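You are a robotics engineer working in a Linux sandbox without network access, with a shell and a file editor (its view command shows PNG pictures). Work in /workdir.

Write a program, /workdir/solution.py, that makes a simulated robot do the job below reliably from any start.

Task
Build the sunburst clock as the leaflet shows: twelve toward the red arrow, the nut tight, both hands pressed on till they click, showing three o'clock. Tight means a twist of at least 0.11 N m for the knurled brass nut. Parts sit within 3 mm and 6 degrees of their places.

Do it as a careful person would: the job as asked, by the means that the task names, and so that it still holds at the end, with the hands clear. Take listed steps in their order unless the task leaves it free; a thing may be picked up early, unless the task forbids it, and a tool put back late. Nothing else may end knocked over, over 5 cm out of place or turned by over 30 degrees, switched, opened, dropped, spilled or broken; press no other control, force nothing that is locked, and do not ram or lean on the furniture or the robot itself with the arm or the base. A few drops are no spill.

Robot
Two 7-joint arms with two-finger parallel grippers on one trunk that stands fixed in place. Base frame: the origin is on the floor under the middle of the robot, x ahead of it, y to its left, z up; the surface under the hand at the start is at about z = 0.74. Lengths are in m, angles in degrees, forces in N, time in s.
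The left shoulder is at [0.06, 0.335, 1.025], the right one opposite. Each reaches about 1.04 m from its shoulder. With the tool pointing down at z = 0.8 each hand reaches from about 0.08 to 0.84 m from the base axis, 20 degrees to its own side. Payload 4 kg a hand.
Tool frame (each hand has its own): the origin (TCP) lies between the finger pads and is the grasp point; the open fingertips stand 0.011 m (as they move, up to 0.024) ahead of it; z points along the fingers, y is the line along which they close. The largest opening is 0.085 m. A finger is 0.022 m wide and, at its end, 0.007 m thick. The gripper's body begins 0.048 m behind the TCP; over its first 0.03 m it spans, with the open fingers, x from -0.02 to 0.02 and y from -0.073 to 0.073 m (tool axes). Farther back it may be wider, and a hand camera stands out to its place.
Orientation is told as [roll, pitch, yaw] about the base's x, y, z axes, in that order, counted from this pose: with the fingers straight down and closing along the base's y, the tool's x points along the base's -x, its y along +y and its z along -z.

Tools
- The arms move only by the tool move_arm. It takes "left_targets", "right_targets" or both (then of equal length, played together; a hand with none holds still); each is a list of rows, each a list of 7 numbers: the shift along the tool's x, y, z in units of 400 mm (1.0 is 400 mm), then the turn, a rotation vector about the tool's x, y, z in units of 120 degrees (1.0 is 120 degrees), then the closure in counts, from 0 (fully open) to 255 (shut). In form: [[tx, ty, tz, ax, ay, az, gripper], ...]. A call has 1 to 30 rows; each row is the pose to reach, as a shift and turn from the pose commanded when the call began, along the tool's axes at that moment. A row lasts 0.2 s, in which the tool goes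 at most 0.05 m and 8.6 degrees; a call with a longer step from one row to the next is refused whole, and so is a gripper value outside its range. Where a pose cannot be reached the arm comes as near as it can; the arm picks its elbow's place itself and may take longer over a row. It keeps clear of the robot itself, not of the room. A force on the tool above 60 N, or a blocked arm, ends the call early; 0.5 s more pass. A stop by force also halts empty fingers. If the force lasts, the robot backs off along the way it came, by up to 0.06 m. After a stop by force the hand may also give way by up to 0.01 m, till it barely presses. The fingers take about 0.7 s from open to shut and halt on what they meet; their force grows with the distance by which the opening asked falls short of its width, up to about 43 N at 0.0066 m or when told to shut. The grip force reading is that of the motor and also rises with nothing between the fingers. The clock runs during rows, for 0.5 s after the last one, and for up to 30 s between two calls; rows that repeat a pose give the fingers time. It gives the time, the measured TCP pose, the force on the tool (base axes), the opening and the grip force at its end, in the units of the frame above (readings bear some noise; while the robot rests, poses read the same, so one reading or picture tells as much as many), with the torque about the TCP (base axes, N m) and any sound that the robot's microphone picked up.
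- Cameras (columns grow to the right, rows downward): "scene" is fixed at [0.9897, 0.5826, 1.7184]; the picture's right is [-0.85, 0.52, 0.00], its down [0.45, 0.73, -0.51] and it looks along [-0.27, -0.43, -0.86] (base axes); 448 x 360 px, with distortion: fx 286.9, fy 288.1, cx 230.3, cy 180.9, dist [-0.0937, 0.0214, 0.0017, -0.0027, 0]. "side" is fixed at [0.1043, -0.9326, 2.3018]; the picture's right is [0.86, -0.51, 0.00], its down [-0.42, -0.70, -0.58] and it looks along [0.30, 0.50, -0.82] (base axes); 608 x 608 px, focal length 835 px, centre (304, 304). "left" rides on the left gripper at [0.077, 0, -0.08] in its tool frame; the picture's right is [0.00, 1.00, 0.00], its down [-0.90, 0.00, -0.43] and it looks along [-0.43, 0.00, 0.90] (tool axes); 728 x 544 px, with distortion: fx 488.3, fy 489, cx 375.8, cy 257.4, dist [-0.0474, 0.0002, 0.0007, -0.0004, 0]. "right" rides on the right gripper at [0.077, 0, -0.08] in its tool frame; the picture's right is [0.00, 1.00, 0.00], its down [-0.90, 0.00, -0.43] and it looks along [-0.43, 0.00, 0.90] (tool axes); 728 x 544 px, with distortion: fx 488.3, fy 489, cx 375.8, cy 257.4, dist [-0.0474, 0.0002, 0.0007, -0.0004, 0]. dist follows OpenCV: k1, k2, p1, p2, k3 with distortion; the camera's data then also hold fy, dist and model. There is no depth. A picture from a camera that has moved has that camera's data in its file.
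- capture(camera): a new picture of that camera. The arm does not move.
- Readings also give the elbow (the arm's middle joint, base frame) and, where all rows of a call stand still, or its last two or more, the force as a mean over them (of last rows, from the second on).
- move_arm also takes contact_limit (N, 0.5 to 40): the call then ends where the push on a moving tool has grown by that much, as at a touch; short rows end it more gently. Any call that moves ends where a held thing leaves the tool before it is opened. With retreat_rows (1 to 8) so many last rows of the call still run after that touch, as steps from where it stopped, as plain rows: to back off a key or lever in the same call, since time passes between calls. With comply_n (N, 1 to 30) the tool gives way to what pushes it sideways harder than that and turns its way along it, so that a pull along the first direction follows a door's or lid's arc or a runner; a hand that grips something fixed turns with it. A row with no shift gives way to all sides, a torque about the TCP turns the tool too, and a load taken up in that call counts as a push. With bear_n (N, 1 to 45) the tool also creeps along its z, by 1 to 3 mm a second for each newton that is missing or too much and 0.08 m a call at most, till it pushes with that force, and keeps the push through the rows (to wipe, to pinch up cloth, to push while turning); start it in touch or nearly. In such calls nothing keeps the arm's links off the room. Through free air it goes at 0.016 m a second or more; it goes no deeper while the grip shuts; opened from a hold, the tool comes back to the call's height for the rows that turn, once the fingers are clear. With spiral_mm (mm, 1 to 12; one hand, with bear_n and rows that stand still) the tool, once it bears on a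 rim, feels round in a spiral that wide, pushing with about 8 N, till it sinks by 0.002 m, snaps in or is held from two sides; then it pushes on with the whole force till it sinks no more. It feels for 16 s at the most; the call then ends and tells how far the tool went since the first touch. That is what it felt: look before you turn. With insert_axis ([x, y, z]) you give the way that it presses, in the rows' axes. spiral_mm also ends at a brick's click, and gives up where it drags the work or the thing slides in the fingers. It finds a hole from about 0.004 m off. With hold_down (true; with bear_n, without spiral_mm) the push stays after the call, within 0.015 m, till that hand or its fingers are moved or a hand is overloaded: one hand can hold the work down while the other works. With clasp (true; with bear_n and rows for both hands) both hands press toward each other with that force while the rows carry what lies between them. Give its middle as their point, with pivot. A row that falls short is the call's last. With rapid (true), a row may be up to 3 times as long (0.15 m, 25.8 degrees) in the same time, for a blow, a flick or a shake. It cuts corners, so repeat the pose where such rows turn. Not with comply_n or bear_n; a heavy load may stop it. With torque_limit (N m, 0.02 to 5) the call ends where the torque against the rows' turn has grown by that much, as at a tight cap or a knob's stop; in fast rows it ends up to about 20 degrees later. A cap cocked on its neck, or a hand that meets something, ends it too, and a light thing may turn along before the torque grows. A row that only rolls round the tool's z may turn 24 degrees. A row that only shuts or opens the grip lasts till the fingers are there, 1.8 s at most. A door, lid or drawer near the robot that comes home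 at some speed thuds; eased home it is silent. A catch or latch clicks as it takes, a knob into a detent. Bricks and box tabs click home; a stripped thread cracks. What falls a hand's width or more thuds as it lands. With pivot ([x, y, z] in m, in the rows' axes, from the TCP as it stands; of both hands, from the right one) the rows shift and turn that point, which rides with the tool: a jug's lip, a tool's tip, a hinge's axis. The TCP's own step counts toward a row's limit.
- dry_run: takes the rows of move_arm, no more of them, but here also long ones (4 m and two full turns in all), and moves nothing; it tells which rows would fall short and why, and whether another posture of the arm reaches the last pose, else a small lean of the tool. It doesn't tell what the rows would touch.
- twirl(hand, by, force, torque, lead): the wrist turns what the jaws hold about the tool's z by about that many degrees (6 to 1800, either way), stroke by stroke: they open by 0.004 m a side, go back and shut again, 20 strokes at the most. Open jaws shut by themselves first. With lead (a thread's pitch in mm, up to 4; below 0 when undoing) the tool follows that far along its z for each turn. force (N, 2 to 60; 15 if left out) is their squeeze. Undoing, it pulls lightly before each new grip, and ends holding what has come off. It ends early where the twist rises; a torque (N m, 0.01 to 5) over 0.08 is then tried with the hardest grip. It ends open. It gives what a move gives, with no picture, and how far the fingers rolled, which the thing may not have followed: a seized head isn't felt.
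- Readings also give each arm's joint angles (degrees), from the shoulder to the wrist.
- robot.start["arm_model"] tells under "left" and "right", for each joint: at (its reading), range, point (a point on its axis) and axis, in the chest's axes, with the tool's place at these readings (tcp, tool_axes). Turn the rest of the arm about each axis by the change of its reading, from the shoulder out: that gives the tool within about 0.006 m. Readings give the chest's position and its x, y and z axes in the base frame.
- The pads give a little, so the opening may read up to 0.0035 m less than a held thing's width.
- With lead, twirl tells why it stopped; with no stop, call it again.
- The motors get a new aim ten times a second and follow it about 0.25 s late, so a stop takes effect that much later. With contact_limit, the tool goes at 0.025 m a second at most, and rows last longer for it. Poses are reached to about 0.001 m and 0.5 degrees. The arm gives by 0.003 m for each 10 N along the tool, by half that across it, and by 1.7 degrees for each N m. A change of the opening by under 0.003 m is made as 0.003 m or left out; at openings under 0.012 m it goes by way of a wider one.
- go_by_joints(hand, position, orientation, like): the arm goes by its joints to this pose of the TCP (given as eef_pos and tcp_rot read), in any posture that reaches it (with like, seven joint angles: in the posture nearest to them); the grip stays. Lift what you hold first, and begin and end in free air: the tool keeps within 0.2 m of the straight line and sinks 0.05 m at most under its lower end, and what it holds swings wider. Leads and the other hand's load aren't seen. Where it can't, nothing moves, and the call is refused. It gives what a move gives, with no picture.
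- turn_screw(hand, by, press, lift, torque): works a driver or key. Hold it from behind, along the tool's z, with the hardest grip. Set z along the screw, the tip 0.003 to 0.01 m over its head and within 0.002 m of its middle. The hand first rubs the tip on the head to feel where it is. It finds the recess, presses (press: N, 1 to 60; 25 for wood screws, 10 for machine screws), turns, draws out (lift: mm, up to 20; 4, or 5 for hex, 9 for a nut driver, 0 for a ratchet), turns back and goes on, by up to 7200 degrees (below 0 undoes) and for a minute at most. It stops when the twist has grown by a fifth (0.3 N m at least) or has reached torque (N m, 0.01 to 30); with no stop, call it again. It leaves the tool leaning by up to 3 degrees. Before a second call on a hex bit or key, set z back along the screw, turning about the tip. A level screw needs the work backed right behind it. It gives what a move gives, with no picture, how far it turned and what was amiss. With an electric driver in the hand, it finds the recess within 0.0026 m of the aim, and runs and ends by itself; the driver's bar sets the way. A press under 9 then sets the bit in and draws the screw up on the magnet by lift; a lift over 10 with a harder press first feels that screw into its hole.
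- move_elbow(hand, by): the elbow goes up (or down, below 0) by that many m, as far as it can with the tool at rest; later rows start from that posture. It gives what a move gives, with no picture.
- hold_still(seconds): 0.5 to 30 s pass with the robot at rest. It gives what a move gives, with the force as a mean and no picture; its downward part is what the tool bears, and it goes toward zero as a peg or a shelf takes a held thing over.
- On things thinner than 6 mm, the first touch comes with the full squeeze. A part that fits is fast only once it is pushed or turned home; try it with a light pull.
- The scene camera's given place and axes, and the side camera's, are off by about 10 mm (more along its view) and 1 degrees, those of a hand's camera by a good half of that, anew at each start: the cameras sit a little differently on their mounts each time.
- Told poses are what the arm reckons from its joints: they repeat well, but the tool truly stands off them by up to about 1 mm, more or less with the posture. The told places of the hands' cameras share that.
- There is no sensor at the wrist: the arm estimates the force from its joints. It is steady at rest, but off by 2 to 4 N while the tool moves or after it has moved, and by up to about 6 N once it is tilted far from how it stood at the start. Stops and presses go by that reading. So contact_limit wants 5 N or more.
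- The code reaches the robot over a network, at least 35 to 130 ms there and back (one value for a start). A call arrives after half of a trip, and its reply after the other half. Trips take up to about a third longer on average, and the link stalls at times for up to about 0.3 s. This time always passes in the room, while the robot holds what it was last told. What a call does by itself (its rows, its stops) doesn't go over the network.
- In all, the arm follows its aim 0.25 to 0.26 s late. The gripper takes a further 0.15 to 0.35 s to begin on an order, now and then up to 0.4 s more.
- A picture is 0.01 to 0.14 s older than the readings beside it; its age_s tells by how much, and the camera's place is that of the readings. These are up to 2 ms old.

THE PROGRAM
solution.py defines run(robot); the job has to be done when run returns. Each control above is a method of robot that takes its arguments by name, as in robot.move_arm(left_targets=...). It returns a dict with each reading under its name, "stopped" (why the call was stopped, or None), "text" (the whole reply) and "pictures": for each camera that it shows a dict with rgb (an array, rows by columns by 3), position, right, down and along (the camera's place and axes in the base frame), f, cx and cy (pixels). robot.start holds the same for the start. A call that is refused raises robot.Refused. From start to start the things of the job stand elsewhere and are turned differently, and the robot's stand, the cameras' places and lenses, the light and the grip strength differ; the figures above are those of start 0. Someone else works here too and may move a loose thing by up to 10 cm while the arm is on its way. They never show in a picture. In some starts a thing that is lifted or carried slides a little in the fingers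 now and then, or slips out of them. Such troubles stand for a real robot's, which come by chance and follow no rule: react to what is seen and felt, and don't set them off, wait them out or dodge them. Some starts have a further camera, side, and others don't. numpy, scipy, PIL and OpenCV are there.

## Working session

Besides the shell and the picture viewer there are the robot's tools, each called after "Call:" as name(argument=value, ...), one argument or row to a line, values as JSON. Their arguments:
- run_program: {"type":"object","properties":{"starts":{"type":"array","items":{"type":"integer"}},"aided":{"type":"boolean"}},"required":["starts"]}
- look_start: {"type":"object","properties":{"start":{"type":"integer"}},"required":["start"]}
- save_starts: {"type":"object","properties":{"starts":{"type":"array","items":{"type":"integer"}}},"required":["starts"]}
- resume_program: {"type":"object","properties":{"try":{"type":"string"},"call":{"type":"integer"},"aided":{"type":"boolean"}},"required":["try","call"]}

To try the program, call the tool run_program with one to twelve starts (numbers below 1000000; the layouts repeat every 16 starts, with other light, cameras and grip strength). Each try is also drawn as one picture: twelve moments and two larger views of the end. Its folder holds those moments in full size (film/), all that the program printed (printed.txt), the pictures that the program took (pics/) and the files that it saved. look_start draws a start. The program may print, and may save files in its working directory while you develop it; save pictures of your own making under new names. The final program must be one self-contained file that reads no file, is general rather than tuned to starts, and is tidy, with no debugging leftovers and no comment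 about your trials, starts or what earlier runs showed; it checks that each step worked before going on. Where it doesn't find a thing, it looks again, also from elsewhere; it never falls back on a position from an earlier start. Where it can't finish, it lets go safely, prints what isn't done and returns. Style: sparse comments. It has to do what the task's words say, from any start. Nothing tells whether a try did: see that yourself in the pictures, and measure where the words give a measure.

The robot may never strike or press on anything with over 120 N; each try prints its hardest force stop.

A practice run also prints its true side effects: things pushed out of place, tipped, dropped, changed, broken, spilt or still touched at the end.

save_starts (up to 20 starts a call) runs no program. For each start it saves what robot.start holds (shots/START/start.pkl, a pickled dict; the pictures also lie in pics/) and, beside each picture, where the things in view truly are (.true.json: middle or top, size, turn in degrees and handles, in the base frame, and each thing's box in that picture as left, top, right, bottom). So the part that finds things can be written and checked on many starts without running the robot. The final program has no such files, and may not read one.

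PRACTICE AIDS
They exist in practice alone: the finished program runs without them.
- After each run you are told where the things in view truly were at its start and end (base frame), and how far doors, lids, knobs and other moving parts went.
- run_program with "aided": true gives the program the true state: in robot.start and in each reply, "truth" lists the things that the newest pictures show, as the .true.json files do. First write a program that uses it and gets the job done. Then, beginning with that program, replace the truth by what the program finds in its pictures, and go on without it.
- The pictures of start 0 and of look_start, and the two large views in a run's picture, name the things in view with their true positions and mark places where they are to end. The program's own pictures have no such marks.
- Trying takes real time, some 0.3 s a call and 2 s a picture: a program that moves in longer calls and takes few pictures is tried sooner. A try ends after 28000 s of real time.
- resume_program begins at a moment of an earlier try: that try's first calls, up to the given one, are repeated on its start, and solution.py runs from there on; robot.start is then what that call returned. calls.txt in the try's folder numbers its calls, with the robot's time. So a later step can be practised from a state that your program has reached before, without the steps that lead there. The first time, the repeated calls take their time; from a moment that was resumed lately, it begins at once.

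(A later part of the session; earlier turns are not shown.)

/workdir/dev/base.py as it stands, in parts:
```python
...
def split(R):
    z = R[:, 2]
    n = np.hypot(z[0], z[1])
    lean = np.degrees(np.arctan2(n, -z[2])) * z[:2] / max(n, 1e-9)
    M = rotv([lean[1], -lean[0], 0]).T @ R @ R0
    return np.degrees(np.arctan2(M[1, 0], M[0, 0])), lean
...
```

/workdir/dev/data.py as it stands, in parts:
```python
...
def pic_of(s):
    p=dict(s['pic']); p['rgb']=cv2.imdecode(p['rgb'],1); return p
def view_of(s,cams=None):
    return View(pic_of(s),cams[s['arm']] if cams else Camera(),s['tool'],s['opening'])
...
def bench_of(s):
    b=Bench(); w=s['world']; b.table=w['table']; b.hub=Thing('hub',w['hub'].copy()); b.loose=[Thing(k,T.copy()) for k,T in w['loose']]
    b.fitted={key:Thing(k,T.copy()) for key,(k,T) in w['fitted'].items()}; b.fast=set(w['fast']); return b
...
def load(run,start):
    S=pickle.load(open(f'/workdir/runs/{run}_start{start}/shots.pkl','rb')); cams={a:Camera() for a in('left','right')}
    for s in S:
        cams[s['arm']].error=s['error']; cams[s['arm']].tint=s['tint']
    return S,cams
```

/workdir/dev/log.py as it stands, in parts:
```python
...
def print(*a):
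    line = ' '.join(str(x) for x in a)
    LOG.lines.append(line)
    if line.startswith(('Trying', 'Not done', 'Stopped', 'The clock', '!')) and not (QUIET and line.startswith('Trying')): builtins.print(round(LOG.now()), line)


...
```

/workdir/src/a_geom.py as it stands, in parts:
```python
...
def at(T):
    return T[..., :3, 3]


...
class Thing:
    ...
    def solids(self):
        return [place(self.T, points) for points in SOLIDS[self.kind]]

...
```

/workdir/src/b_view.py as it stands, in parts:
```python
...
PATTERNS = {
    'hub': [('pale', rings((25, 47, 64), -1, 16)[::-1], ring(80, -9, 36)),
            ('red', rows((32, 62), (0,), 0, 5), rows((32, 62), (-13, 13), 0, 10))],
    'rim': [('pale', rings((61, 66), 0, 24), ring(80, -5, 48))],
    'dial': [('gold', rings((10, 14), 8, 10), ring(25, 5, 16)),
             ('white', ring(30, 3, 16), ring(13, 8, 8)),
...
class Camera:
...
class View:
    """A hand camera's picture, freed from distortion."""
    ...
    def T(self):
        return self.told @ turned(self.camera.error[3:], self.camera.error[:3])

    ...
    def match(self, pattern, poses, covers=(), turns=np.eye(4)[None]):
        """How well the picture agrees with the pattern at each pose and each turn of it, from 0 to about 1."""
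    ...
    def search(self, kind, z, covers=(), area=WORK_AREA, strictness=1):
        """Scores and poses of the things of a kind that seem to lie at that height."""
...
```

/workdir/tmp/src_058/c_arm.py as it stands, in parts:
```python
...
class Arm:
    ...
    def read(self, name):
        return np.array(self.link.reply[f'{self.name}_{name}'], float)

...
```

View /workdir/tmp/pics.png

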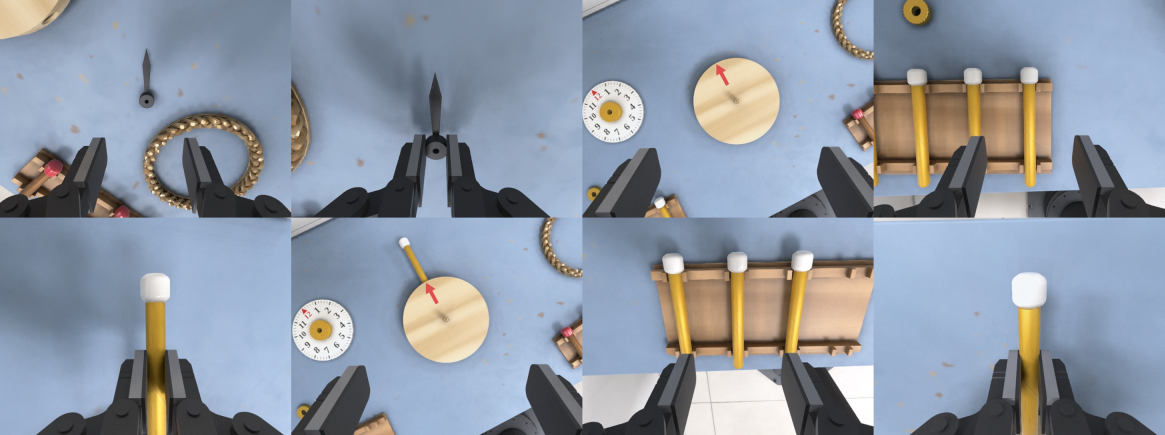

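```bash
cd /workdir; cat > tmp/h11.py <<'EOF'
exec(open('/workdir/dev/data.py').read())
rows_=[]
for a in sys.argv[1:]:
    run,start=a.split(':'); S,cams=load(run,start)
    for a_,i in (('left',0),('right',2)):
        c=Camera(); View(pic_of(S[i]),c,S[i]['tool'],S[i]['opening']); cams[a_].dazzled=c.dazzled
    first=[s for s in S if s['world'] and s['world']['loose']][0]; b=bench_of(first); ref={t.kind:t for t in b.loose}
    V=[view_of(s,cams) for s in S[:4]]; line=[]
    for kind in ('long rest','short rest'):
        covers=[b.hub.solids()[-1],b.hub.solids()[0]]+([ref['long rest'].solids()[0]] if kind=='short rest' else [])
        F=[(s-norm(at(v.T)-at(T))/3000,sum(u.match(PATTERNS[kind],T[None],covers)[0] for u in V if u is not v),norm(at(T)-at(ref[kind].T))) for v in V for s,T in v.search(kind,b.table,covers)]
        F=np.array(F); good=F[:,2]<8
        m=lambda x: x[good].max()-(x[~good].max() if (~good).any() else -0.2)
        line+=[m(F[:,0]),m(F[:,0]+F[:,1])]
    print(start,int(start)%16,np.round(line,2))
EOF
python3 tmp/h11.py 062:323 059:322 $(ls -d runs/050_* runs/048_* runs/041_* | sed 's/runs.//; s/_start/:/') > tmp/o1.txt 2>&1 & python3 tmp/h11.py $(ls -d runs/044_* runs/057_* runs/034_* | sed 's/runs.//; s/_start/:/') > tmp/o2.txt 2>&1; wait; cat tmp/o1.txt tmp/o2.txt | sort -k2,2n | awk '{printf "%s | ", $0; if (NR%3==0) print ""}'
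```

```text
                ~~~~~~~~~~~^^ |                 ~~~~~~~~~~~^^ |            ~^^^^^^^^ | 
           ~^^^^^^^^ |     line+=[m(F[:,0]),m(F[:,0]+F[:,1])] |     line+=[m(F[:,0]),m(F[:,0]+F[:,1])] | 
    m=lambda x: x[good].max()-(x[~good].max() if (~good).any() else -0.2) |     m=lambda x: x[good].max()-(x[~good].max() if (~good).any() else -0.2) |     return umr_maximum(a, axis, None, out, keepdims, initial, where) | 
  File "/workdir/tmp/h11.py", line 13, in <lambda> |   File "/workdir/tmp/h11.py", line 13, in <lambda> |   File "/workdir/tmp/h11.py", line 14, in <module> | 
  File "/workdir/tmp/h11.py", line 14, in <module> | 160 0 [0.34 1.09 0.42 1.12] | Traceback (most recent call last): | 
Traceback (most recent call last): | ValueError: zero-size array to reduction operation maximum which has no identity | ValueError: zero-size array to reduction operation maximum which has no identity | 
161 1 [0.95 1.31 0.25 0.41] | 146 2 [0.47 0.49 0.2  0.6 ] | 131 3 [0.32 0.84 0.08 0.44] | 
132 4 [0.47 0.8  0.41 0.99] | 134 6 [0.51 1.67 0.3  0.21] | 139 11 [0.39 0.65 0.88 1.33] | 
141 13 [0.41 1.11 0.37 0.36] | 
```

```bash
cd /workdir; ls; cat dev/build.sh; wc -l src/*.py
```

```text
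__pycache__
dev
pics
runs
shots
solution.py
src
start0
tmp
v
#!/bin/sh
cd /workdir
SRC="src/a_geom.py src/b_view.py src/c_arm.py src/d_bench.py src/e_job.py"
case "$1" in
 final) cat $SRC > solution.py;;
 log) cat $SRC dev/log.py > solution.py;;
 *) cat $SRC dev/log.py "$1" > solution.py;;
esac
python3 -m py_compile solution.py && wc -l solution.py
  283 src/a_geom.py
  304 src/b_view.py
  169 src/c_arm.py
  204 src/d_bench.py
  773 src/e_job.py
 1733 total
```

```bash
cd /workdir; cat src/a_geom.py src/b_view.py
```

```text
"""Builds the sunburst clock. Lengths are in mm and angles in degrees; a pose is a 4x4 matrix."""
import re
from collections import Counter
from contextlib import suppress
from functools import cached_property

import cv2
import numpy as np
from numpy.linalg import inv, norm
from scipy.ndimage import gaussian_filter1d
from scipy.spatial.transform import Rotation


class Trouble(Exception):
    pass


# ---------------------------------------------------------------- geometry

DOWN = np.diag([1.0, -1.0, -1.0, 1.0])


def wrap(a):
    return (a + 180) % 360 - 180


def sin(a):
    return np.sin(np.radians(a))


def cos(a):
    return np.cos(np.radians(a))


def bearing(v):
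    return np.degrees(np.arctan2(v[..., 1], v[..., 0]))


def pose(x=0, y=0, z=0, yaw=0, roll=0, pitch=0):
    """One pose, or an array of them if the arguments are arrays."""
    args = np.stack(np.broadcast_arrays(x, y, z, yaw, roll, pitch), -1).astype(float)
    flat = args.reshape(-1, 6)
    T = np.tile(np.eye(4), (len(flat), 1, 1))
    T[:, :3, :3] = Rotation.from_euler('ZXY', flat[:, 3:], degrees=True).as_matrix()
    T[:, :3, 3] = flat[:, :3]
    return T.reshape(args.shape[:-1] + (4, 4))


def turned(vector, shift=(0, 0, 0)):
    T = np.eye(4)
    T[:3, :3] = Rotation.from_rotvec(vector, degrees=True).as_matrix()
    T[:3, 3] = shift
    return T


def rotvec(T):
    return Rotation.from_matrix(T[:3, :3]).as_rotvec(degrees=True)


def moved(T, shift):
    T = T.copy()
    T[..., :3, 3] += shift
    return T


def raised(T, dz):
    return moved(T, (0, 0, dz))


def place(T, points):
    return points @ np.swapaxes(T[..., :3, :3], -1, -2) + T[..., None, :3, 3]


def at(T):
    return T[..., :3, 3]


def yaw_of(T):
    return bearing(T[..., :3, 0])


def heading(T):
    """Where the camera side of a tool points, whatever the tool's lean."""
    return np.degrees(np.arctan2(T[..., 1, 0] + T[..., 0, 1], T[..., 0, 0] - T[..., 1, 1]))


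def tilt(T):
    return np.degrees(np.arccos(np.clip(np.abs(T[..., 2, 2]), 0, 1)))


def grid(*axes):
    return [a.ravel() for a in np.meshgrid(*axes, indexing='ij')]


def shifts(lengths):
    """Level shifts of each length in 24 directions."""
    length, angle = grid(lengths, range(0, 360, 15))
    return pose(length * cos(angle), length * sin(angle))


def ring(r, z, n=60):
    a = np.arange(n) * 360 / n
    return np.stack([r * cos(a), r * sin(a), np.full(n, float(z))], -1)


def lathe(*profile):
    return np.vstack([ring(r, z) for r, z in profile])


def rod(*profile):
    return lathe(*profile)[:, [2, 0, 1]]


def box(x, y, z, step=1e9):
    axes = [np.linspace(a, b, int(np.ceil(abs(b - a) / step)) + 1) for a, b in (x, y, z)]
    return np.stack(grid(*axes), -1)


def kite(z, *outline):
    return np.array([(x, s * y, z) for x, y in outline for s in (1, -1)], float)


# ---------------------------------------------------------------- the kit

NAMES = {'long': 'long gold rays', 'short': 'short brown rays', 'dial': 'dial', 'bezel': 'bezel',
         'nut': 'nut', 'red': 'short red hand', 'black': 'long black hand', 'hub': 'hub'}
HUB_RADIUS, HUB_HEIGHT, HOLE_Z, HOLE_DEPTH, PIN_TOP = 70, 38, -10, 27.5, 38
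HALF = {'long': 56.5, 'short': 40.5}
HOLES = {'long': (0, 90, 180, -90), 'short': (45, 135, -135, -45)}
RAY_FOR = {hole: kind for kind in HOLES for hole in HOLES[kind]}
SLOTS, REST_Z = (-78, -26, 26, 78), 17.5
SEAT = {'dial': 0, 'bezel': 0, 'nut': 13, 'red': 23, 'black': 31}
LOOSE = {'dial': 0, 'bezel': 0, 'nut': 19, 'red': 24, 'black': 32}  # before screwing or pressing
POINTS_TO = {'dial': 0, 'red': -90, 'black': 0}
HANDS = 'red', 'black'
WIDTH = {'long': 10.6, 'short': 10.6, 'dial': 35, 'bezel': 13, 'nut': 24, 'red': 14.4, 'black': 14.4}
TIP_FLOOR = {'dial': 5.2, 'bezel': 4.5, 'nut': 1.6, 'red': 2.2, 'black': 2.2}


def ray_shape(half, stick, cap):
    return [(stick, rod((3.8, -half), (5.3, 2 - half), (5.3, half - 13))),
            (cap, rod((6.8, half - 13), (8, half - 11.5), (8, half - 2), (6, half)))]


def rest_shape(half, rails):
    return [('warm', box((-half, half), (-100, 100), (0, 5)))] + \
           [(None, box((u - 3.5, u + 3.5), (-100, 100), (5, 12))) for u in rails] + \
           [(None, box((u - 3.5, u + 3.5), (y - 11.5, y + 11.5), (12, 18))) for u in rails for y in SLOTS]


# Convex pieces with their colours, from the bottom up. A part's x is where its cap, blade, twelve or arrow points.
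SHAPES = {
    'hub': [('warm', lathe((70, -20), (70, 0))),
            ('red', kite(0, (52.3, 8.5), (69.3, 0))),
            ('red', kite(0, (27.5, 3), (53, 3))),
            (None, lathe((3.85, 0), (3.85, 22), (1.7, PIN_TOP)))],
    'long': ray_shape(HALF['long'], 'gold', 'white'),
    'short': ray_shape(HALF['short'], 'brown', 'red'),
    'long rest': rest_shape(49, (-37.5, 37.5)),
    'short rest': rest_shape(33, (-22, 22)),
    'dial': [('white', lathe((56, 0), (56, 3))),
             ('red', kite(3, (44.7, 5.4), (55, 0))),
             ('gold', lathe((17.5, 3), (17.5, 13)))],
    'bezel': [('warm', lathe((69.5, 0), (69.5, 9), (66, 12))), ('gap', ring(57, 5))],
    'nut': [('gold', lathe((12, 0), (12, 8)))],
    'red': [('red', kite(0.8, (6, 1.8), (24, 5.25), (34.5, 0))), ('red', lathe((7.2, 0), (7.2, 8)))],
    'black': [('dark', kite(0.8, (6, 1.5), (35.5, 4), (50.5, 0))), ('dark', lathe((7.2, 0), (7.2, 8)))],
}
ARC = np.vstack([ring(r, z, 24)[:2] for r in (57, 70) for z in (0, 12)])
SOLIDS = {kind: [points for _, points in pieces] for kind, pieces in SHAPES.items()}
SOLIDS['bezel'] = [place(pose(yaw=a), ARC) for a in range(0, 360, 15)]


class Thing:
    def __init__(self, kind, T):
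        self.kind, self.T = kind, T
        self.caught = False     # on, under or right beside something else
        self.face_down = False  # T is then the pose of an upright one in its stead

    def solids(self):
        return [place(self.T, points) for points in SOLIDS[self.kind]]

    def points(self):
        points = np.vstack(SOLIDS[self.kind])
        if self.kind in HALF:
            half = HALF[self.kind]
            points = np.vstack([points[::5], box((-half, half), (-3.7, 3.7), (-3.7, 3.7), 8)])
        return points


# ---------------------------------------------------------------- the gripper

CAMERA, SIGHT = np.array([77.0, 0.0, -80.0]), np.array([-sin(25), 0, cos(25)])
OPEN = 85.2


def tip_z(opening):
    """How far the fingertips stand ahead of the TCP."""
    return np.sqrt(57 ** 2 - (opening / 2 - 6.3) ** 2) - 33


def gripper(opening, step=1e9):
    y, z = opening / 2, tip_z(opening)
    finger = [box((-11, 11), (y, y + 7.5), (z - 38, z), step),
              box((-12, 12), (y + 6, y + 14), (z - 40, z - 9), step),
              box((-14, 14), (y, y + 20), (z - 62, z - 38), 2 * step),
              box((-14, 14), (y + 15, y + 45), (z - 66, z - 44), 2 * step)]
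    return finger + [points * (1, -1, 1) for points in finger]


BODY = np.vstack([box((-20, 20), (-73, 73), (-48, -48), 7), ring(44, -78, 40), box((40, 100), (-25, 25), (-62, -62), 7),
                  box((-48, -48), (-25, 25), (-280, -120), 20)])


def hand_points(*openings):
    return np.vstack([points for o in openings for points in gripper(o, 6)] + [BODY])


def fingers_at(z, turn, pitch, opening, back):
    """The pose of a leaning tool whose lowest corner is at that height, set back toward that corner."""
    return pose(0, 0, z + (11 - back) * sin(abs(pitch)), turn, 0, -pitch) @ DOWN @ pose(back * np.sign(pitch), 0, -tip_z(opening))


def boss_grasp(kind, turn, pitch):
    return fingers_at(TIP_FLOOR[kind], turn, pitch, WIDTH[kind], np.clip(pitch / 2 - 3, 0, 6))


def grasps(kind):
    """Tool poses in the part's frame from which it can be gripped, with a cost for each; makeshifts get it out of a corner."""
    if kind in HALF:
        along = (4, 9, -3, 15) if kind == 'long' else (3, -1, 6, 9, 13)
        usual = grid(along, (0, 180), range(-10, 36, 5), range(-25, 26, 5), (6, 4), 0)
        makeshift = grid(np.arange(4 - HALF[kind], HALF[kind] - 24, 4), (0, 180), (0, 12, 24), (-15, 0, 15), (4, 2), 25)
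        u, side, pitch, roll, past, fine = np.hstack([usual, makeshift])
        G = pose(u, 0, 0, side, roll, -pitch) @ DOWN @ pose(z=past - tip_z(WIDTH[kind]))
        return G, fine + side / 30 + np.abs(u - 4) / 8 + (6 - past)
    if kind == 'face down':
        side, turn, pitch = grid((0, 180), (0, -20, 20, -40, 40), (*range(-44, 0, 4), 0, 10, 20))
        return fingers_at(1.5, side + turn, pitch, WIDTH['red'], abs(pitch) / 4.5), abs(turn) / 4
    turn, pitch = grid(range(0, 360, 10), (0, 2, 4, 6, 9, 12, 15, 18, 22, 26, 30, 35, 40))
    if kind != 'bezel':
        usual = turn, pitch, 0 * turn, 0 * turn, 0 * turn
        makeshift = grid(range(0, 360, 10), (0, 9, 18), (-7, 0, 7), (0, 2.5), 40)
        turn, pitch, aside, up, fine = np.hstack([usual, makeshift])
        return pose(z=up) @ boss_grasp(kind, turn, pitch) @ pose(aside), fine + pitch / 8 + up
    turn, pitch, side = [np.tile(a, 2) for a in (turn, pitch)] + [np.repeat((90, -90), len(turn))]
    steep = pitch > 22  # only good for fetching it nearer
    G = fingers_at(TIP_FLOOR[kind] - 2.5 * steep, side, pitch, WIDTH[kind], 5 * steep)
    return pose(yaw=turn) @ pose(63.2) @ G, pitch / 4 + 40 * steep


GRASPS = {kind: grasps(kind) for kind in [*WIDTH, 'face down']}


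class Relief:
    """Heights of what stands on the table, in cells of 1 mm."""
    CORNER, SIZE = np.array([300, -800]), (800, 1600)

    def __init__(self, things, ground):
        solids = [points for thing in things for points in thing.solids()]
        self.z = np.full(self.SIZE, ground, np.float32)
        for points in sorted(solids, key=lambda p: p[:, 2].max()):
            outline = cv2.convexHull(np.round(points[:, 1::-1] - self.CORNER[::-1]).astype(np.int32))
            cv2.fillConvexPoly(self.z, outline, float(points[:, 2].max()))
        self.grown = {}

    def clearance(self, T, points, margin):
        """The least height of the points over everything within the margin, for each pose."""
        if margin not in self.grown:
            self.grown[margin] = cv2.dilate(self.z, cv2.getStructuringElement(cv2.MORPH_ELLIPSE, (2 * margin + 1,) * 2))
        if T.ndim > 2 and len(T) > 200:
            return np.concatenate([self.clearance(some, points, margin) for some in np.array_split(T, len(T) // 100)])
        P = place(T.astype(np.float32), points.astype(np.float32))
        i, j = [np.clip(P[..., k] - self.CORNER[k] + 0.5, 0, self.SIZE[k] - 1).astype(int) for k in (0, 1)]
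        return (P[..., 2] - self.grown[margin][i, j]).min(-1)

    def crowding(self, T, points):
        """No cost with room to spare, an infinite one for a collision."""
        cost = np.where(self.clearance(T, points, 1) < 0.8, np.inf, 0)
        for margin, fine in ((2, 4), (4, 2), (7, 1)):
            free = np.isfinite(cost)
            cost[free] += fine * (self.clearance(T[free], points, margin) < 1.2)
        return cost


# ---------------------------------------------------------------- pictures

def rows(x, ys, z, step):
    return np.vstack([box(x, (y, y), (z, z), step) for y in ys])


def rings(radii, z, n):
    return np.vstack([ring(r, z, n) for r in radii])


def stick_pattern(colour, half):
    inner = rows((half - 16, 2 - half), (-2.5, 2.5), 0, 6)
    end = rows((3 - half, 7 - half), (-2, 2), 0, 4), rows((-3 - half, -6 - half), (-2, 2), 0, 3)
    return [(colour, inner, rows((3 - half, half - 16), (y,), 0, 6)) for y in (-8.5, 8.5)] + [(colour, *end)]


def rest_pattern(half):
    inner = rows((6 - half, half - 6), (0, -47, 47, -93, 93), 5, half / 2)
    beside = np.vstack([box((half + 7,) * 2, (-95, 95), (5, 5), 13), rows((5 - half, half - 5), (108,), 5, 9)])
    return [('warm', inner, beside * (side, side, 1)) for side in (1, -1)]


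def hand_pattern(colour, start, end, flank):
    return [(colour, ring(4.8, 5, 8), ring(11.5, 4, 14)[1:]),
            (colour, rows((start, end), (-1, 1), 0.8, 3), rows((start, end), (-flank, flank), 0.8, 3))]


def cap_pattern(colour, half, step):
    cap, around = [ring(r, 0, 10) + (half - 6.5, 0, 0) for r in (3.5, 13)]
    return colour, cap, np.vstack([around, rows((half - 16, half - 56), (0,), 0, step)])


# For each kind of thing: colours, each with points that have it and points that do not.
PATTERNS = {
    'hub': [('pale', rings((25, 47, 64), -1, 16)[::-1], ring(80, -9, 36)),
            ('red', rows((32, 62), (0,), 0, 5), rows((32, 62), (-13, 13), 0, 10))],
    'rim': [('pale', rings((61, 66), 0, 24), ring(80, -5, 48))],
    'dial': [('gold', rings((10, 14), 8, 10), ring(25, 5, 16)),
             ('white', ring(30, 3, 16), ring(13, 8, 8)),
             ('red', rows((47, 50), (-1, 1), 3, 3), rows((48, 48), (-11, 11), 3, 1))],
    'bezel': [('braid', rings((61, 66), 6, 24), rings((50, 77), 6, 24))],
    'nut': [('brass', rings((7.5, 9.5), 5, 10), ring(16, 4, 16))],
    'red': hand_pattern('red', 15, 29, 8),
    'black': hand_pattern('dark', 20, 42, 7),
    'long': [*stick_pattern('gold', HALF['long']), cap_pattern('white', HALF['long'], 4)],
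    'short': [cap_pattern('red', HALF['short'], 40), *stick_pattern('brown', HALF['short'])],
    'long rest': rest_pattern(49),
    'short rest': rest_pattern(33),
}
FLANKS = {'long': PATTERNS['long'][:2], 'short': PATTERNS['short'][1:3]}
ENDS = {'long': [('gold', rows((38, 42), (-2, 2), 0, 1), rows((45, 49), (-2, 2), 0, 1))], 'short': PATTERNS['short'][:1]}
MOUNTED = {**PATTERNS, 'black': hand_pattern('ink', 20, 42, 7)}
ANY_TURN = np.arange(0, 360, 4.0)
# The step and the turns of a search, and the score that is enough.
SEARCH = {'hub': (6, ANY_TURN, 0.3), 'long rest': (6, ANY_TURN[:45], 0.35), 'short rest': (6, ANY_TURN[:45], 0.35),
          'dial': (3, ANY_TURN, 0.4), 'bezel': (3, [0], 0.5), 'long': (2.5, ANY_TURN, 0.4), 'short': (2, ANY_TURN, 0.4),
          'nut': (2, [0], 0.85), 'red': (1.5, ANY_TURN, 0.6), 'black': (2, ANY_TURN, 0.68)}
WORK_AREA = (430, 1000), (-650, 650)
FLAT = (5, 5, 0, 5, 0, 0)  # how far a pose may stray in x, y, z, yaw, roll and pitch


def ramp(x, low, high):
    return np.clip((x - low) / (high - low), 0, 1)


class Camera:
    def __init__(self):
        self.error = np.zeros(6)  # of its mount: shift and turn
        self.tint = None          # the colour that the table has in its pictures
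        self.dazzled = False


class View:
    """A hand camera's picture, freed from distortion."""

    def __init__(self, picture, camera, tool, opening):
        self.K = np.array([[picture['f'], 0, picture['cx']], [0, picture.get('fy', picture['f']), picture['cy']], [0, 0, 1]])
        self.rgb = cv2.undistort(np.array(picture['rgb'], np.uint8), self.K, np.array(picture.get('dist', np.zeros(5)), float))
        self.camera, self.tool, self.opening = camera, tool, opening
        self.told = np.eye(4)
        self.told[:3, :3] = Rotation.from_matrix(np.array([picture[k] for k in ('right', 'down', 'along')]).T).as_matrix()
        self.told[:3, 3] = place(tool, CAMERA[None])[0]
        if camera.tint is None:
            colours = np.log(cv2.blur(np.float32(self.rgb), (7, 7)) + 8).reshape(-1, 3)
            tint = colours[np.argsort(colours[:, 0] - colours[:, 2])[len(colours) // 20:len(colours) // 3]].mean(0)
            camera.dazzled = float(np.mean(self.rgb[..., 2] > 250)) > 0.3
            if camera.dazzled:  # the grey fingers still show the cast
                tint = np.median(colours[~self.open_area().ravel()], 0) + (-0.12, 0, 0.12)
            camera.tint = np.float32(tint - tint.mean())

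    @property
    def T(self):
        return self.told @ turned(self.camera.error[3:], self.camera.error[:3])

    def pixel(self, points, T=np.eye(4)):
        M = (self.K @ (inv(self.T) @ T)[..., :3, :]).astype(np.float32)
        h = M[..., :3] @ points.T.astype(np.float32) + M[..., 3:]
        return np.swapaxes(h[..., :2, :] / np.maximum(h[..., 2:, :], 1), -1, -2)

    def scale(self, T):
        """Pixels to the millimetre at a pose."""
        return self.K[0, 0] / max((inv(self.T) @ T)[2, 3], 50)

    def slide(self, T, z):
        """Moves a pose along the line of sight to a height, or to each of several."""
        sight = at(T) - at(self.T)
        return pose(*np.moveaxis(at(T) + np.multiply.outer(z - T[2, 3], sight / sight[2]), -1, 0), yaw_of(T))

    def pick(self, image, uv):
        u, v = [np.clip(uv[..., k] + 0.5, 0, image.shape[1 - k] - 1).astype(np.int32) for k in (0, 1)]
        return image[v, u]

    @cached_property
    def layers(self):
        rgb = np.float32(self.rgb)
        r, g, b = np.moveaxis(np.log(cv2.GaussianBlur(rgb, (0, 0), 0.8) + 8) - self.camera.tint, -1, 0)
        rg, gb, light = r - g, g - b, (r + g + b) / 3
        shade = cv2.morphologyEx(cv2.blur(light, (7, 7)), cv2.MORPH_CLOSE, np.ones((75, 75))) - light
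        grain = np.sqrt(np.abs(cv2.cornerMinEigenVal(light, 9)))
        bleached = ramp(rgb[..., 1] - rgb[..., 2], 6, 20) * (rgb[..., 1] > 247)
        red, gold, grey = ramp(rg - gb, 0.15, 0.45), ramp(gb - rg, 0.25, 0.45), ramp(rg + gb, 0.55, 0.4)
        warm = np.maximum(ramp(gb, 0.17, 0.29), bleached) * (1 - red)
        dark = ramp(shade + 2 * np.clip(rg + gb, 0, 0.15), 0.35, 0.6) * grey
        layers = {
            'red': red, 'gold': gold, 'dark': dark, 'warm': warm, 'brass': warm + gold,
            'braid': warm * ramp(grain, 0.02, 0.045),
            'white': ramp(rg + gb, 0.08, 0.18) * grey * (1 - dark),
            'table': ramp(rg + gb, 0.17, 0.11),
            'pale': np.maximum(warm, ramp(rgb[..., 0], 245, 252) * (1 - red)),    # wood, even where it is washed out
            'brown': 5 * ramp(rg + gb, 0.4, 1.4) * (1 - red) * (1 - gold),        # only its contrast tells it from wood
            'ink': 2 * ramp(shade + 0.3 * self.camera.dazzled, 0.3, 1.3) * grey,  # darker than a shadow on the dial
        }
        return {colour: np.uint8(50 * layer) for colour, layer in layers.items()}

    def share(self, colour):
        """How much each pixel has of a colour; 1 is plenty."""
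        return self.layers[colour] / np.float32(50)

    def contrast(self, colour, uv):
        """Values at these pixels that are higher for the colour than for its surroundings."""
        rgb = np.float32(cv2.remap(self.rgb, np.float32(uv), None, cv2.INTER_LINEAR))
        r, g, b = np.moveaxis(rgb * np.exp((-0.12, 0, 0.14) - self.camera.tint), -1, 0)
        return {'warm': r - b, 'gap': b - r, 'gold': g - b, 'red': r - g, 'brown': -b, 'dark': -g, 'white': np.minimum(r, b),
                'shiny': rgb / 2, 'bore': rgb / 2}[colour]  # these two may differ in any way

    def open_area(self, covers=()):
        """The pixels that show neither the fingers nor any of these solids."""
        hidden = np.pad(np.zeros(np.subtract(self.rgb.shape[:2], 4), np.uint8), 2, constant_values=1)
        for points in [place(self.tool, finger) for finger in gripper(self.opening)] + list(covers):
            uv = self.pixel(points)
            if np.abs(uv).max() < 1e4:
                cv2.fillConvexPoly(hidden, cv2.convexHull(np.round(uv).astype(np.int32)), 1)
        return cv2.dilate(hidden, np.ones((5, 5))) == 0

    def match(self, pattern, poses, covers=(), turns=np.eye(4)[None]):
        """How well the picture agrees with the pattern at each pose and each turn of it, from 0 to about 1."""
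        seen = self.open_area(covers)
        score = np.ones(len(poses) * len(turns), np.float32)
        for colour, *sets in pattern:
            image = np.dstack([self.share(colour) * seen, seen])
            left = np.flatnonzero(score > 0.1)
            for chosen in np.array_split(left, len(left) // 5000 + 1):
                T = poses[chosen // len(turns)] @ turns[chosen % len(turns)]
                inner, outer = [self.pick(image, self.pixel(points, T)).mean(1) + (0, 1e-6) for points in sets]
                contrast = inner[:, 0] / inner[:, 1] - outer[:, 0] / outer[:, 1]
                score[chosen] *= np.interp(contrast, (0, 1, 3), (0, 1, 1.1)) * ramp(np.minimum(inner, outer)[:, 1], 0.1, 0.6)
        return score * (score > 0.1)

    def best(self, pattern, poses, covers=()):
        poses = poses.reshape(-1, 4, 4)
        score = self.match(pattern, poses, covers)
        good = poses[score >= 0.97 * score.max()]
        return score.max(), good[norm(good - good.mean(0), axis=(1, 2)).argmin()]

    def search(self, kind, z, covers=(), area=WORK_AREA, strictness=1):
        """Scores and poses of the things of a kind that seem to lie at that height."""
        step, turns, enough = SEARCH[kind]
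        enough *= strictness
        colour, inner, _ = PATTERNS[kind][0]
        x, y = grid(*[np.arange(*span, step) for span in area])
        uv = self.pixel(np.c_[x, y, np.full(len(x), z + inner[0, 2])])
        hit = self.pick(self.share(colour) * self.open_area(covers), uv) > 0.6
        spots, turns = pose(x[hit], y[hit], z), pose(yaw=turns) @ pose(*-inner[0, :2])
        score = self.match(PATTERNS[kind], spots, covers, turns).reshape(len(spots), len(turns))
        found = []
        while len(found) < 6 and score.size and score.max() > enough / 2:
            i, j = np.unravel_index(score.argmax(), score.shape)
            first = spots[i] @ turns[j]
            T = self.refine(SHAPES[kind], first, FLAT, covers)
            found.append((max(score[i, j], *self.match(PATTERNS[kind], T[None], covers)), T))
            i, j = np.nonzero(score)
            score[i, j] *= norm(at(spots)[i] + at(turns)[j] - at(first), axis=1) > 6 * step
        return [(score, T) for score, T in found if score > enough]

    def edges(self, pieces, T, width, covers=()):
        """For each piece: the points of its outline that are in sight, their normals, and the edges near them."""
        for k, (colour, points) in enumerate(pieces):
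            if colour is None:
                continue
            uv = self.pixel(points, T)
            hull = cv2.convexHull(np.ascontiguousarray(uv), returnPoints=False)[:, 0]
            hull = np.r_[hull, hull[0]]
            sides = np.diff(uv[hull], axis=0)
            length = np.r_[0, np.cumsum(norm(sides, axis=1))]
            along = np.arange(0, length[-1], max(2.5, length[-1] / 200))
            P = np.stack([np.interp(along, length, axis) for axis in points[hull].T], -1)
            tangent = sides[np.searchsorted(length, along, 'right') - 1]
            tangent /= norm(tangent, axis=1)[:, None]
            normal = tangent[:, ::-1] * (1, -1)

            offsets = np.arange(-width - 2, width + 2.1, 0.5)
            lines = self.pixel(P, T)[:, None] + offsets[:, None] * normal[:, None]
            profile = sum(self.contrast(colour, lines + s * tangent[:, None]) for s in (-1, 0, 1)) / 3
            fall = -2 * gaussian_filter1d(profile, 1.6, axis=1, order=1, mode='nearest')
            fall = norm(fall, axis=2) if fall.ndim == 3 else fall
            others = [place(T, p) for j, (c, p) in enumerate(pieces) if j > k or j < k and c == colour]
            seen = self.pick(self.open_area([*covers, *others]), lines)
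            i, j = np.arange(len(P)), (fall * seen)[:, 4:-4].argmax(1) + 4
            a, b, c = fall[i, j - 1], fall[i, j], fall[i, j + 1]
            edge = lines[i, j] + normal * (0.25 * (a - c) / np.minimum(a - 2 * b + c, -1e-6))[:, None]
            edge[(b < a) | (b < c) | (b < 3) | ~seen[i, j]] = np.nan
            yield np.c_[P, normal, edge][seen[:, len(offsets) // 2]]

    def agreement(self, pieces, T, covers=()):
        """For each piece in sight, the share of its outline along which an edge runs."""
        near = 0.6 * self.scale(T)
        return [np.mean(norm(self.pixel(e[:, :3], T) - e[:, 5:], axis=1) < near)
                for e in self.edges(pieces, T, 2 * near, covers) if len(e) > 25] or [0]

    def refine(self, pieces, T, spread, covers=(), reach=4, pivot=None):
        """The pose near T at which the outline fits best; it strays along and about the axes of the pivot."""
        pivot = T if pivot is None else pivot

        def scene(x):
            return [(self, pieces, pivot @ pose(*x) @ inv(pivot) @ T)]

        widths = np.geomspace(max(reach * self.scale(T), 3), 2.5, 3)
        return scene(adjust(scene, np.array(spread), widths, covers))[0][2]


def adjust(scene, spread, widths, covers=()):
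    """Fits outlines to edges. scene(x) lists views with pieces and poses; spread is how far x is likely to stray."""
    x = np.zeros(len(spread))
    for width in widths:
        found = [np.vstack(list(view.edges(pieces, T, width, covers))) for view, pieces, T in scene(x * spread)]
        found = [e[np.isfinite(e[:, 5])] for e in found]

        def misses(x):
            return np.concatenate([((view.pixel(e[:, :3], T) - e[:, 5:]) * e[:, 3:5]).sum(1)
                                   for (view, _, T), e in zip(scene(x * spread), found)])

        for _ in range(4):
            miss = misses(x)
            J = np.stack([(misses(x + 0.02 * e) - miss) / 0.02 for e in np.eye(len(x))], 1)
            JW = J.T / (1 + (miss / max(width / 4, 0.7)) ** 2) * min(1, 30 * len(found) / max(len(miss), 1))
            x = x - np.linalg.solve(JW @ J + np.eye(len(x)), JW @ miss + x)
    return x * spread


def locate(views, kind, table, covers, area):
    """The pose, at any height and slant, on which views from several sides agree; None if there is none."""
    seeds = [view.slide(T, table + np.arange(65.0)) for view in views for z in (5, 40)
             for _, T in view.search(kind, table + z, covers, area, 0.5)]
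    if not seeds:
        return None
    seeds = np.concatenate(seeds)
    x = np.c_[at(seeds), yaw_of(seeds), np.zeros((len(seeds), 2))]
    spread = np.array([2, 2, 2, 5 * (len(SEARCH[kind][1]) > 1), 8 * (kind not in HALF), 8])
    leeway = spread * ((1, 1, 2, 1, 1, 1) if kind in HANDS else 0.5)
    chance = np.random.default_rng(0)
    for shake in np.geomspace(1, 0.2, 10):
        x = np.vstack([x, chance.choice(x, 3000) + chance.normal(0, shake * spread, (3000, 6))])
        score = np.mean([view.match(PATTERNS[kind], pose(*x.T), covers) for view in views], 0)
        x = x[np.argsort(norm(x[:, 4:], axis=1) / 300 - score)[:150]]

    def fit(roll):
        start = pose(*x[0]) @ pose(z=0.8 + 5 * abs(sin(roll)), roll=roll) @ pose(z=-0.8)

        def scene(d):  # each view may be a little out of place
            T = start @ pose(*d[:6])
            return [(view, SHAPES[kind], moved(T, (*off, 0))) for view, off in zip(views, d[6:].reshape(-1, 2))]

        d = adjust(scene, np.r_[leeway, [0.6] * 2 * len(views)], (8, 5, 3, 2.5), covers)
        return np.mean([np.mean(view.agreement(pieces, T, covers)) for view, pieces, T in scene(d)]), start @ pose(*d[:6])

    fits = [fit(roll) for roll in ((0, 180, 90, -90) if kind in HANDS else (0,))]
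    agreement, T = max(fits, key=lambda found: found[0] - tilt(found[1]) / 300)
    return T if agreement > 0.36 else None


def calibrate(views, hub):
    """Finds the errors of the cameras' mounts, and with them the hub's true place."""
    cameras = list({view.camera: None for view in views})

    def scene(x):
        own = dict(zip(cameras, x[1:].reshape(-1, 8)))
        for camera in cameras:
            camera.error = own[camera][2:]
        return [(view, SHAPES['hub'][:1], moved(hub, (*own[view.camera][:2], x[0]))) for view in views]

    spread = np.array([20] + [20, 20, 7, 7, 7, 0.6, 0.6, 0.6] * len(cameras))
    return scene(adjust(scene, spread, (50, 30, 12, 6, 3)))[0][2]
```

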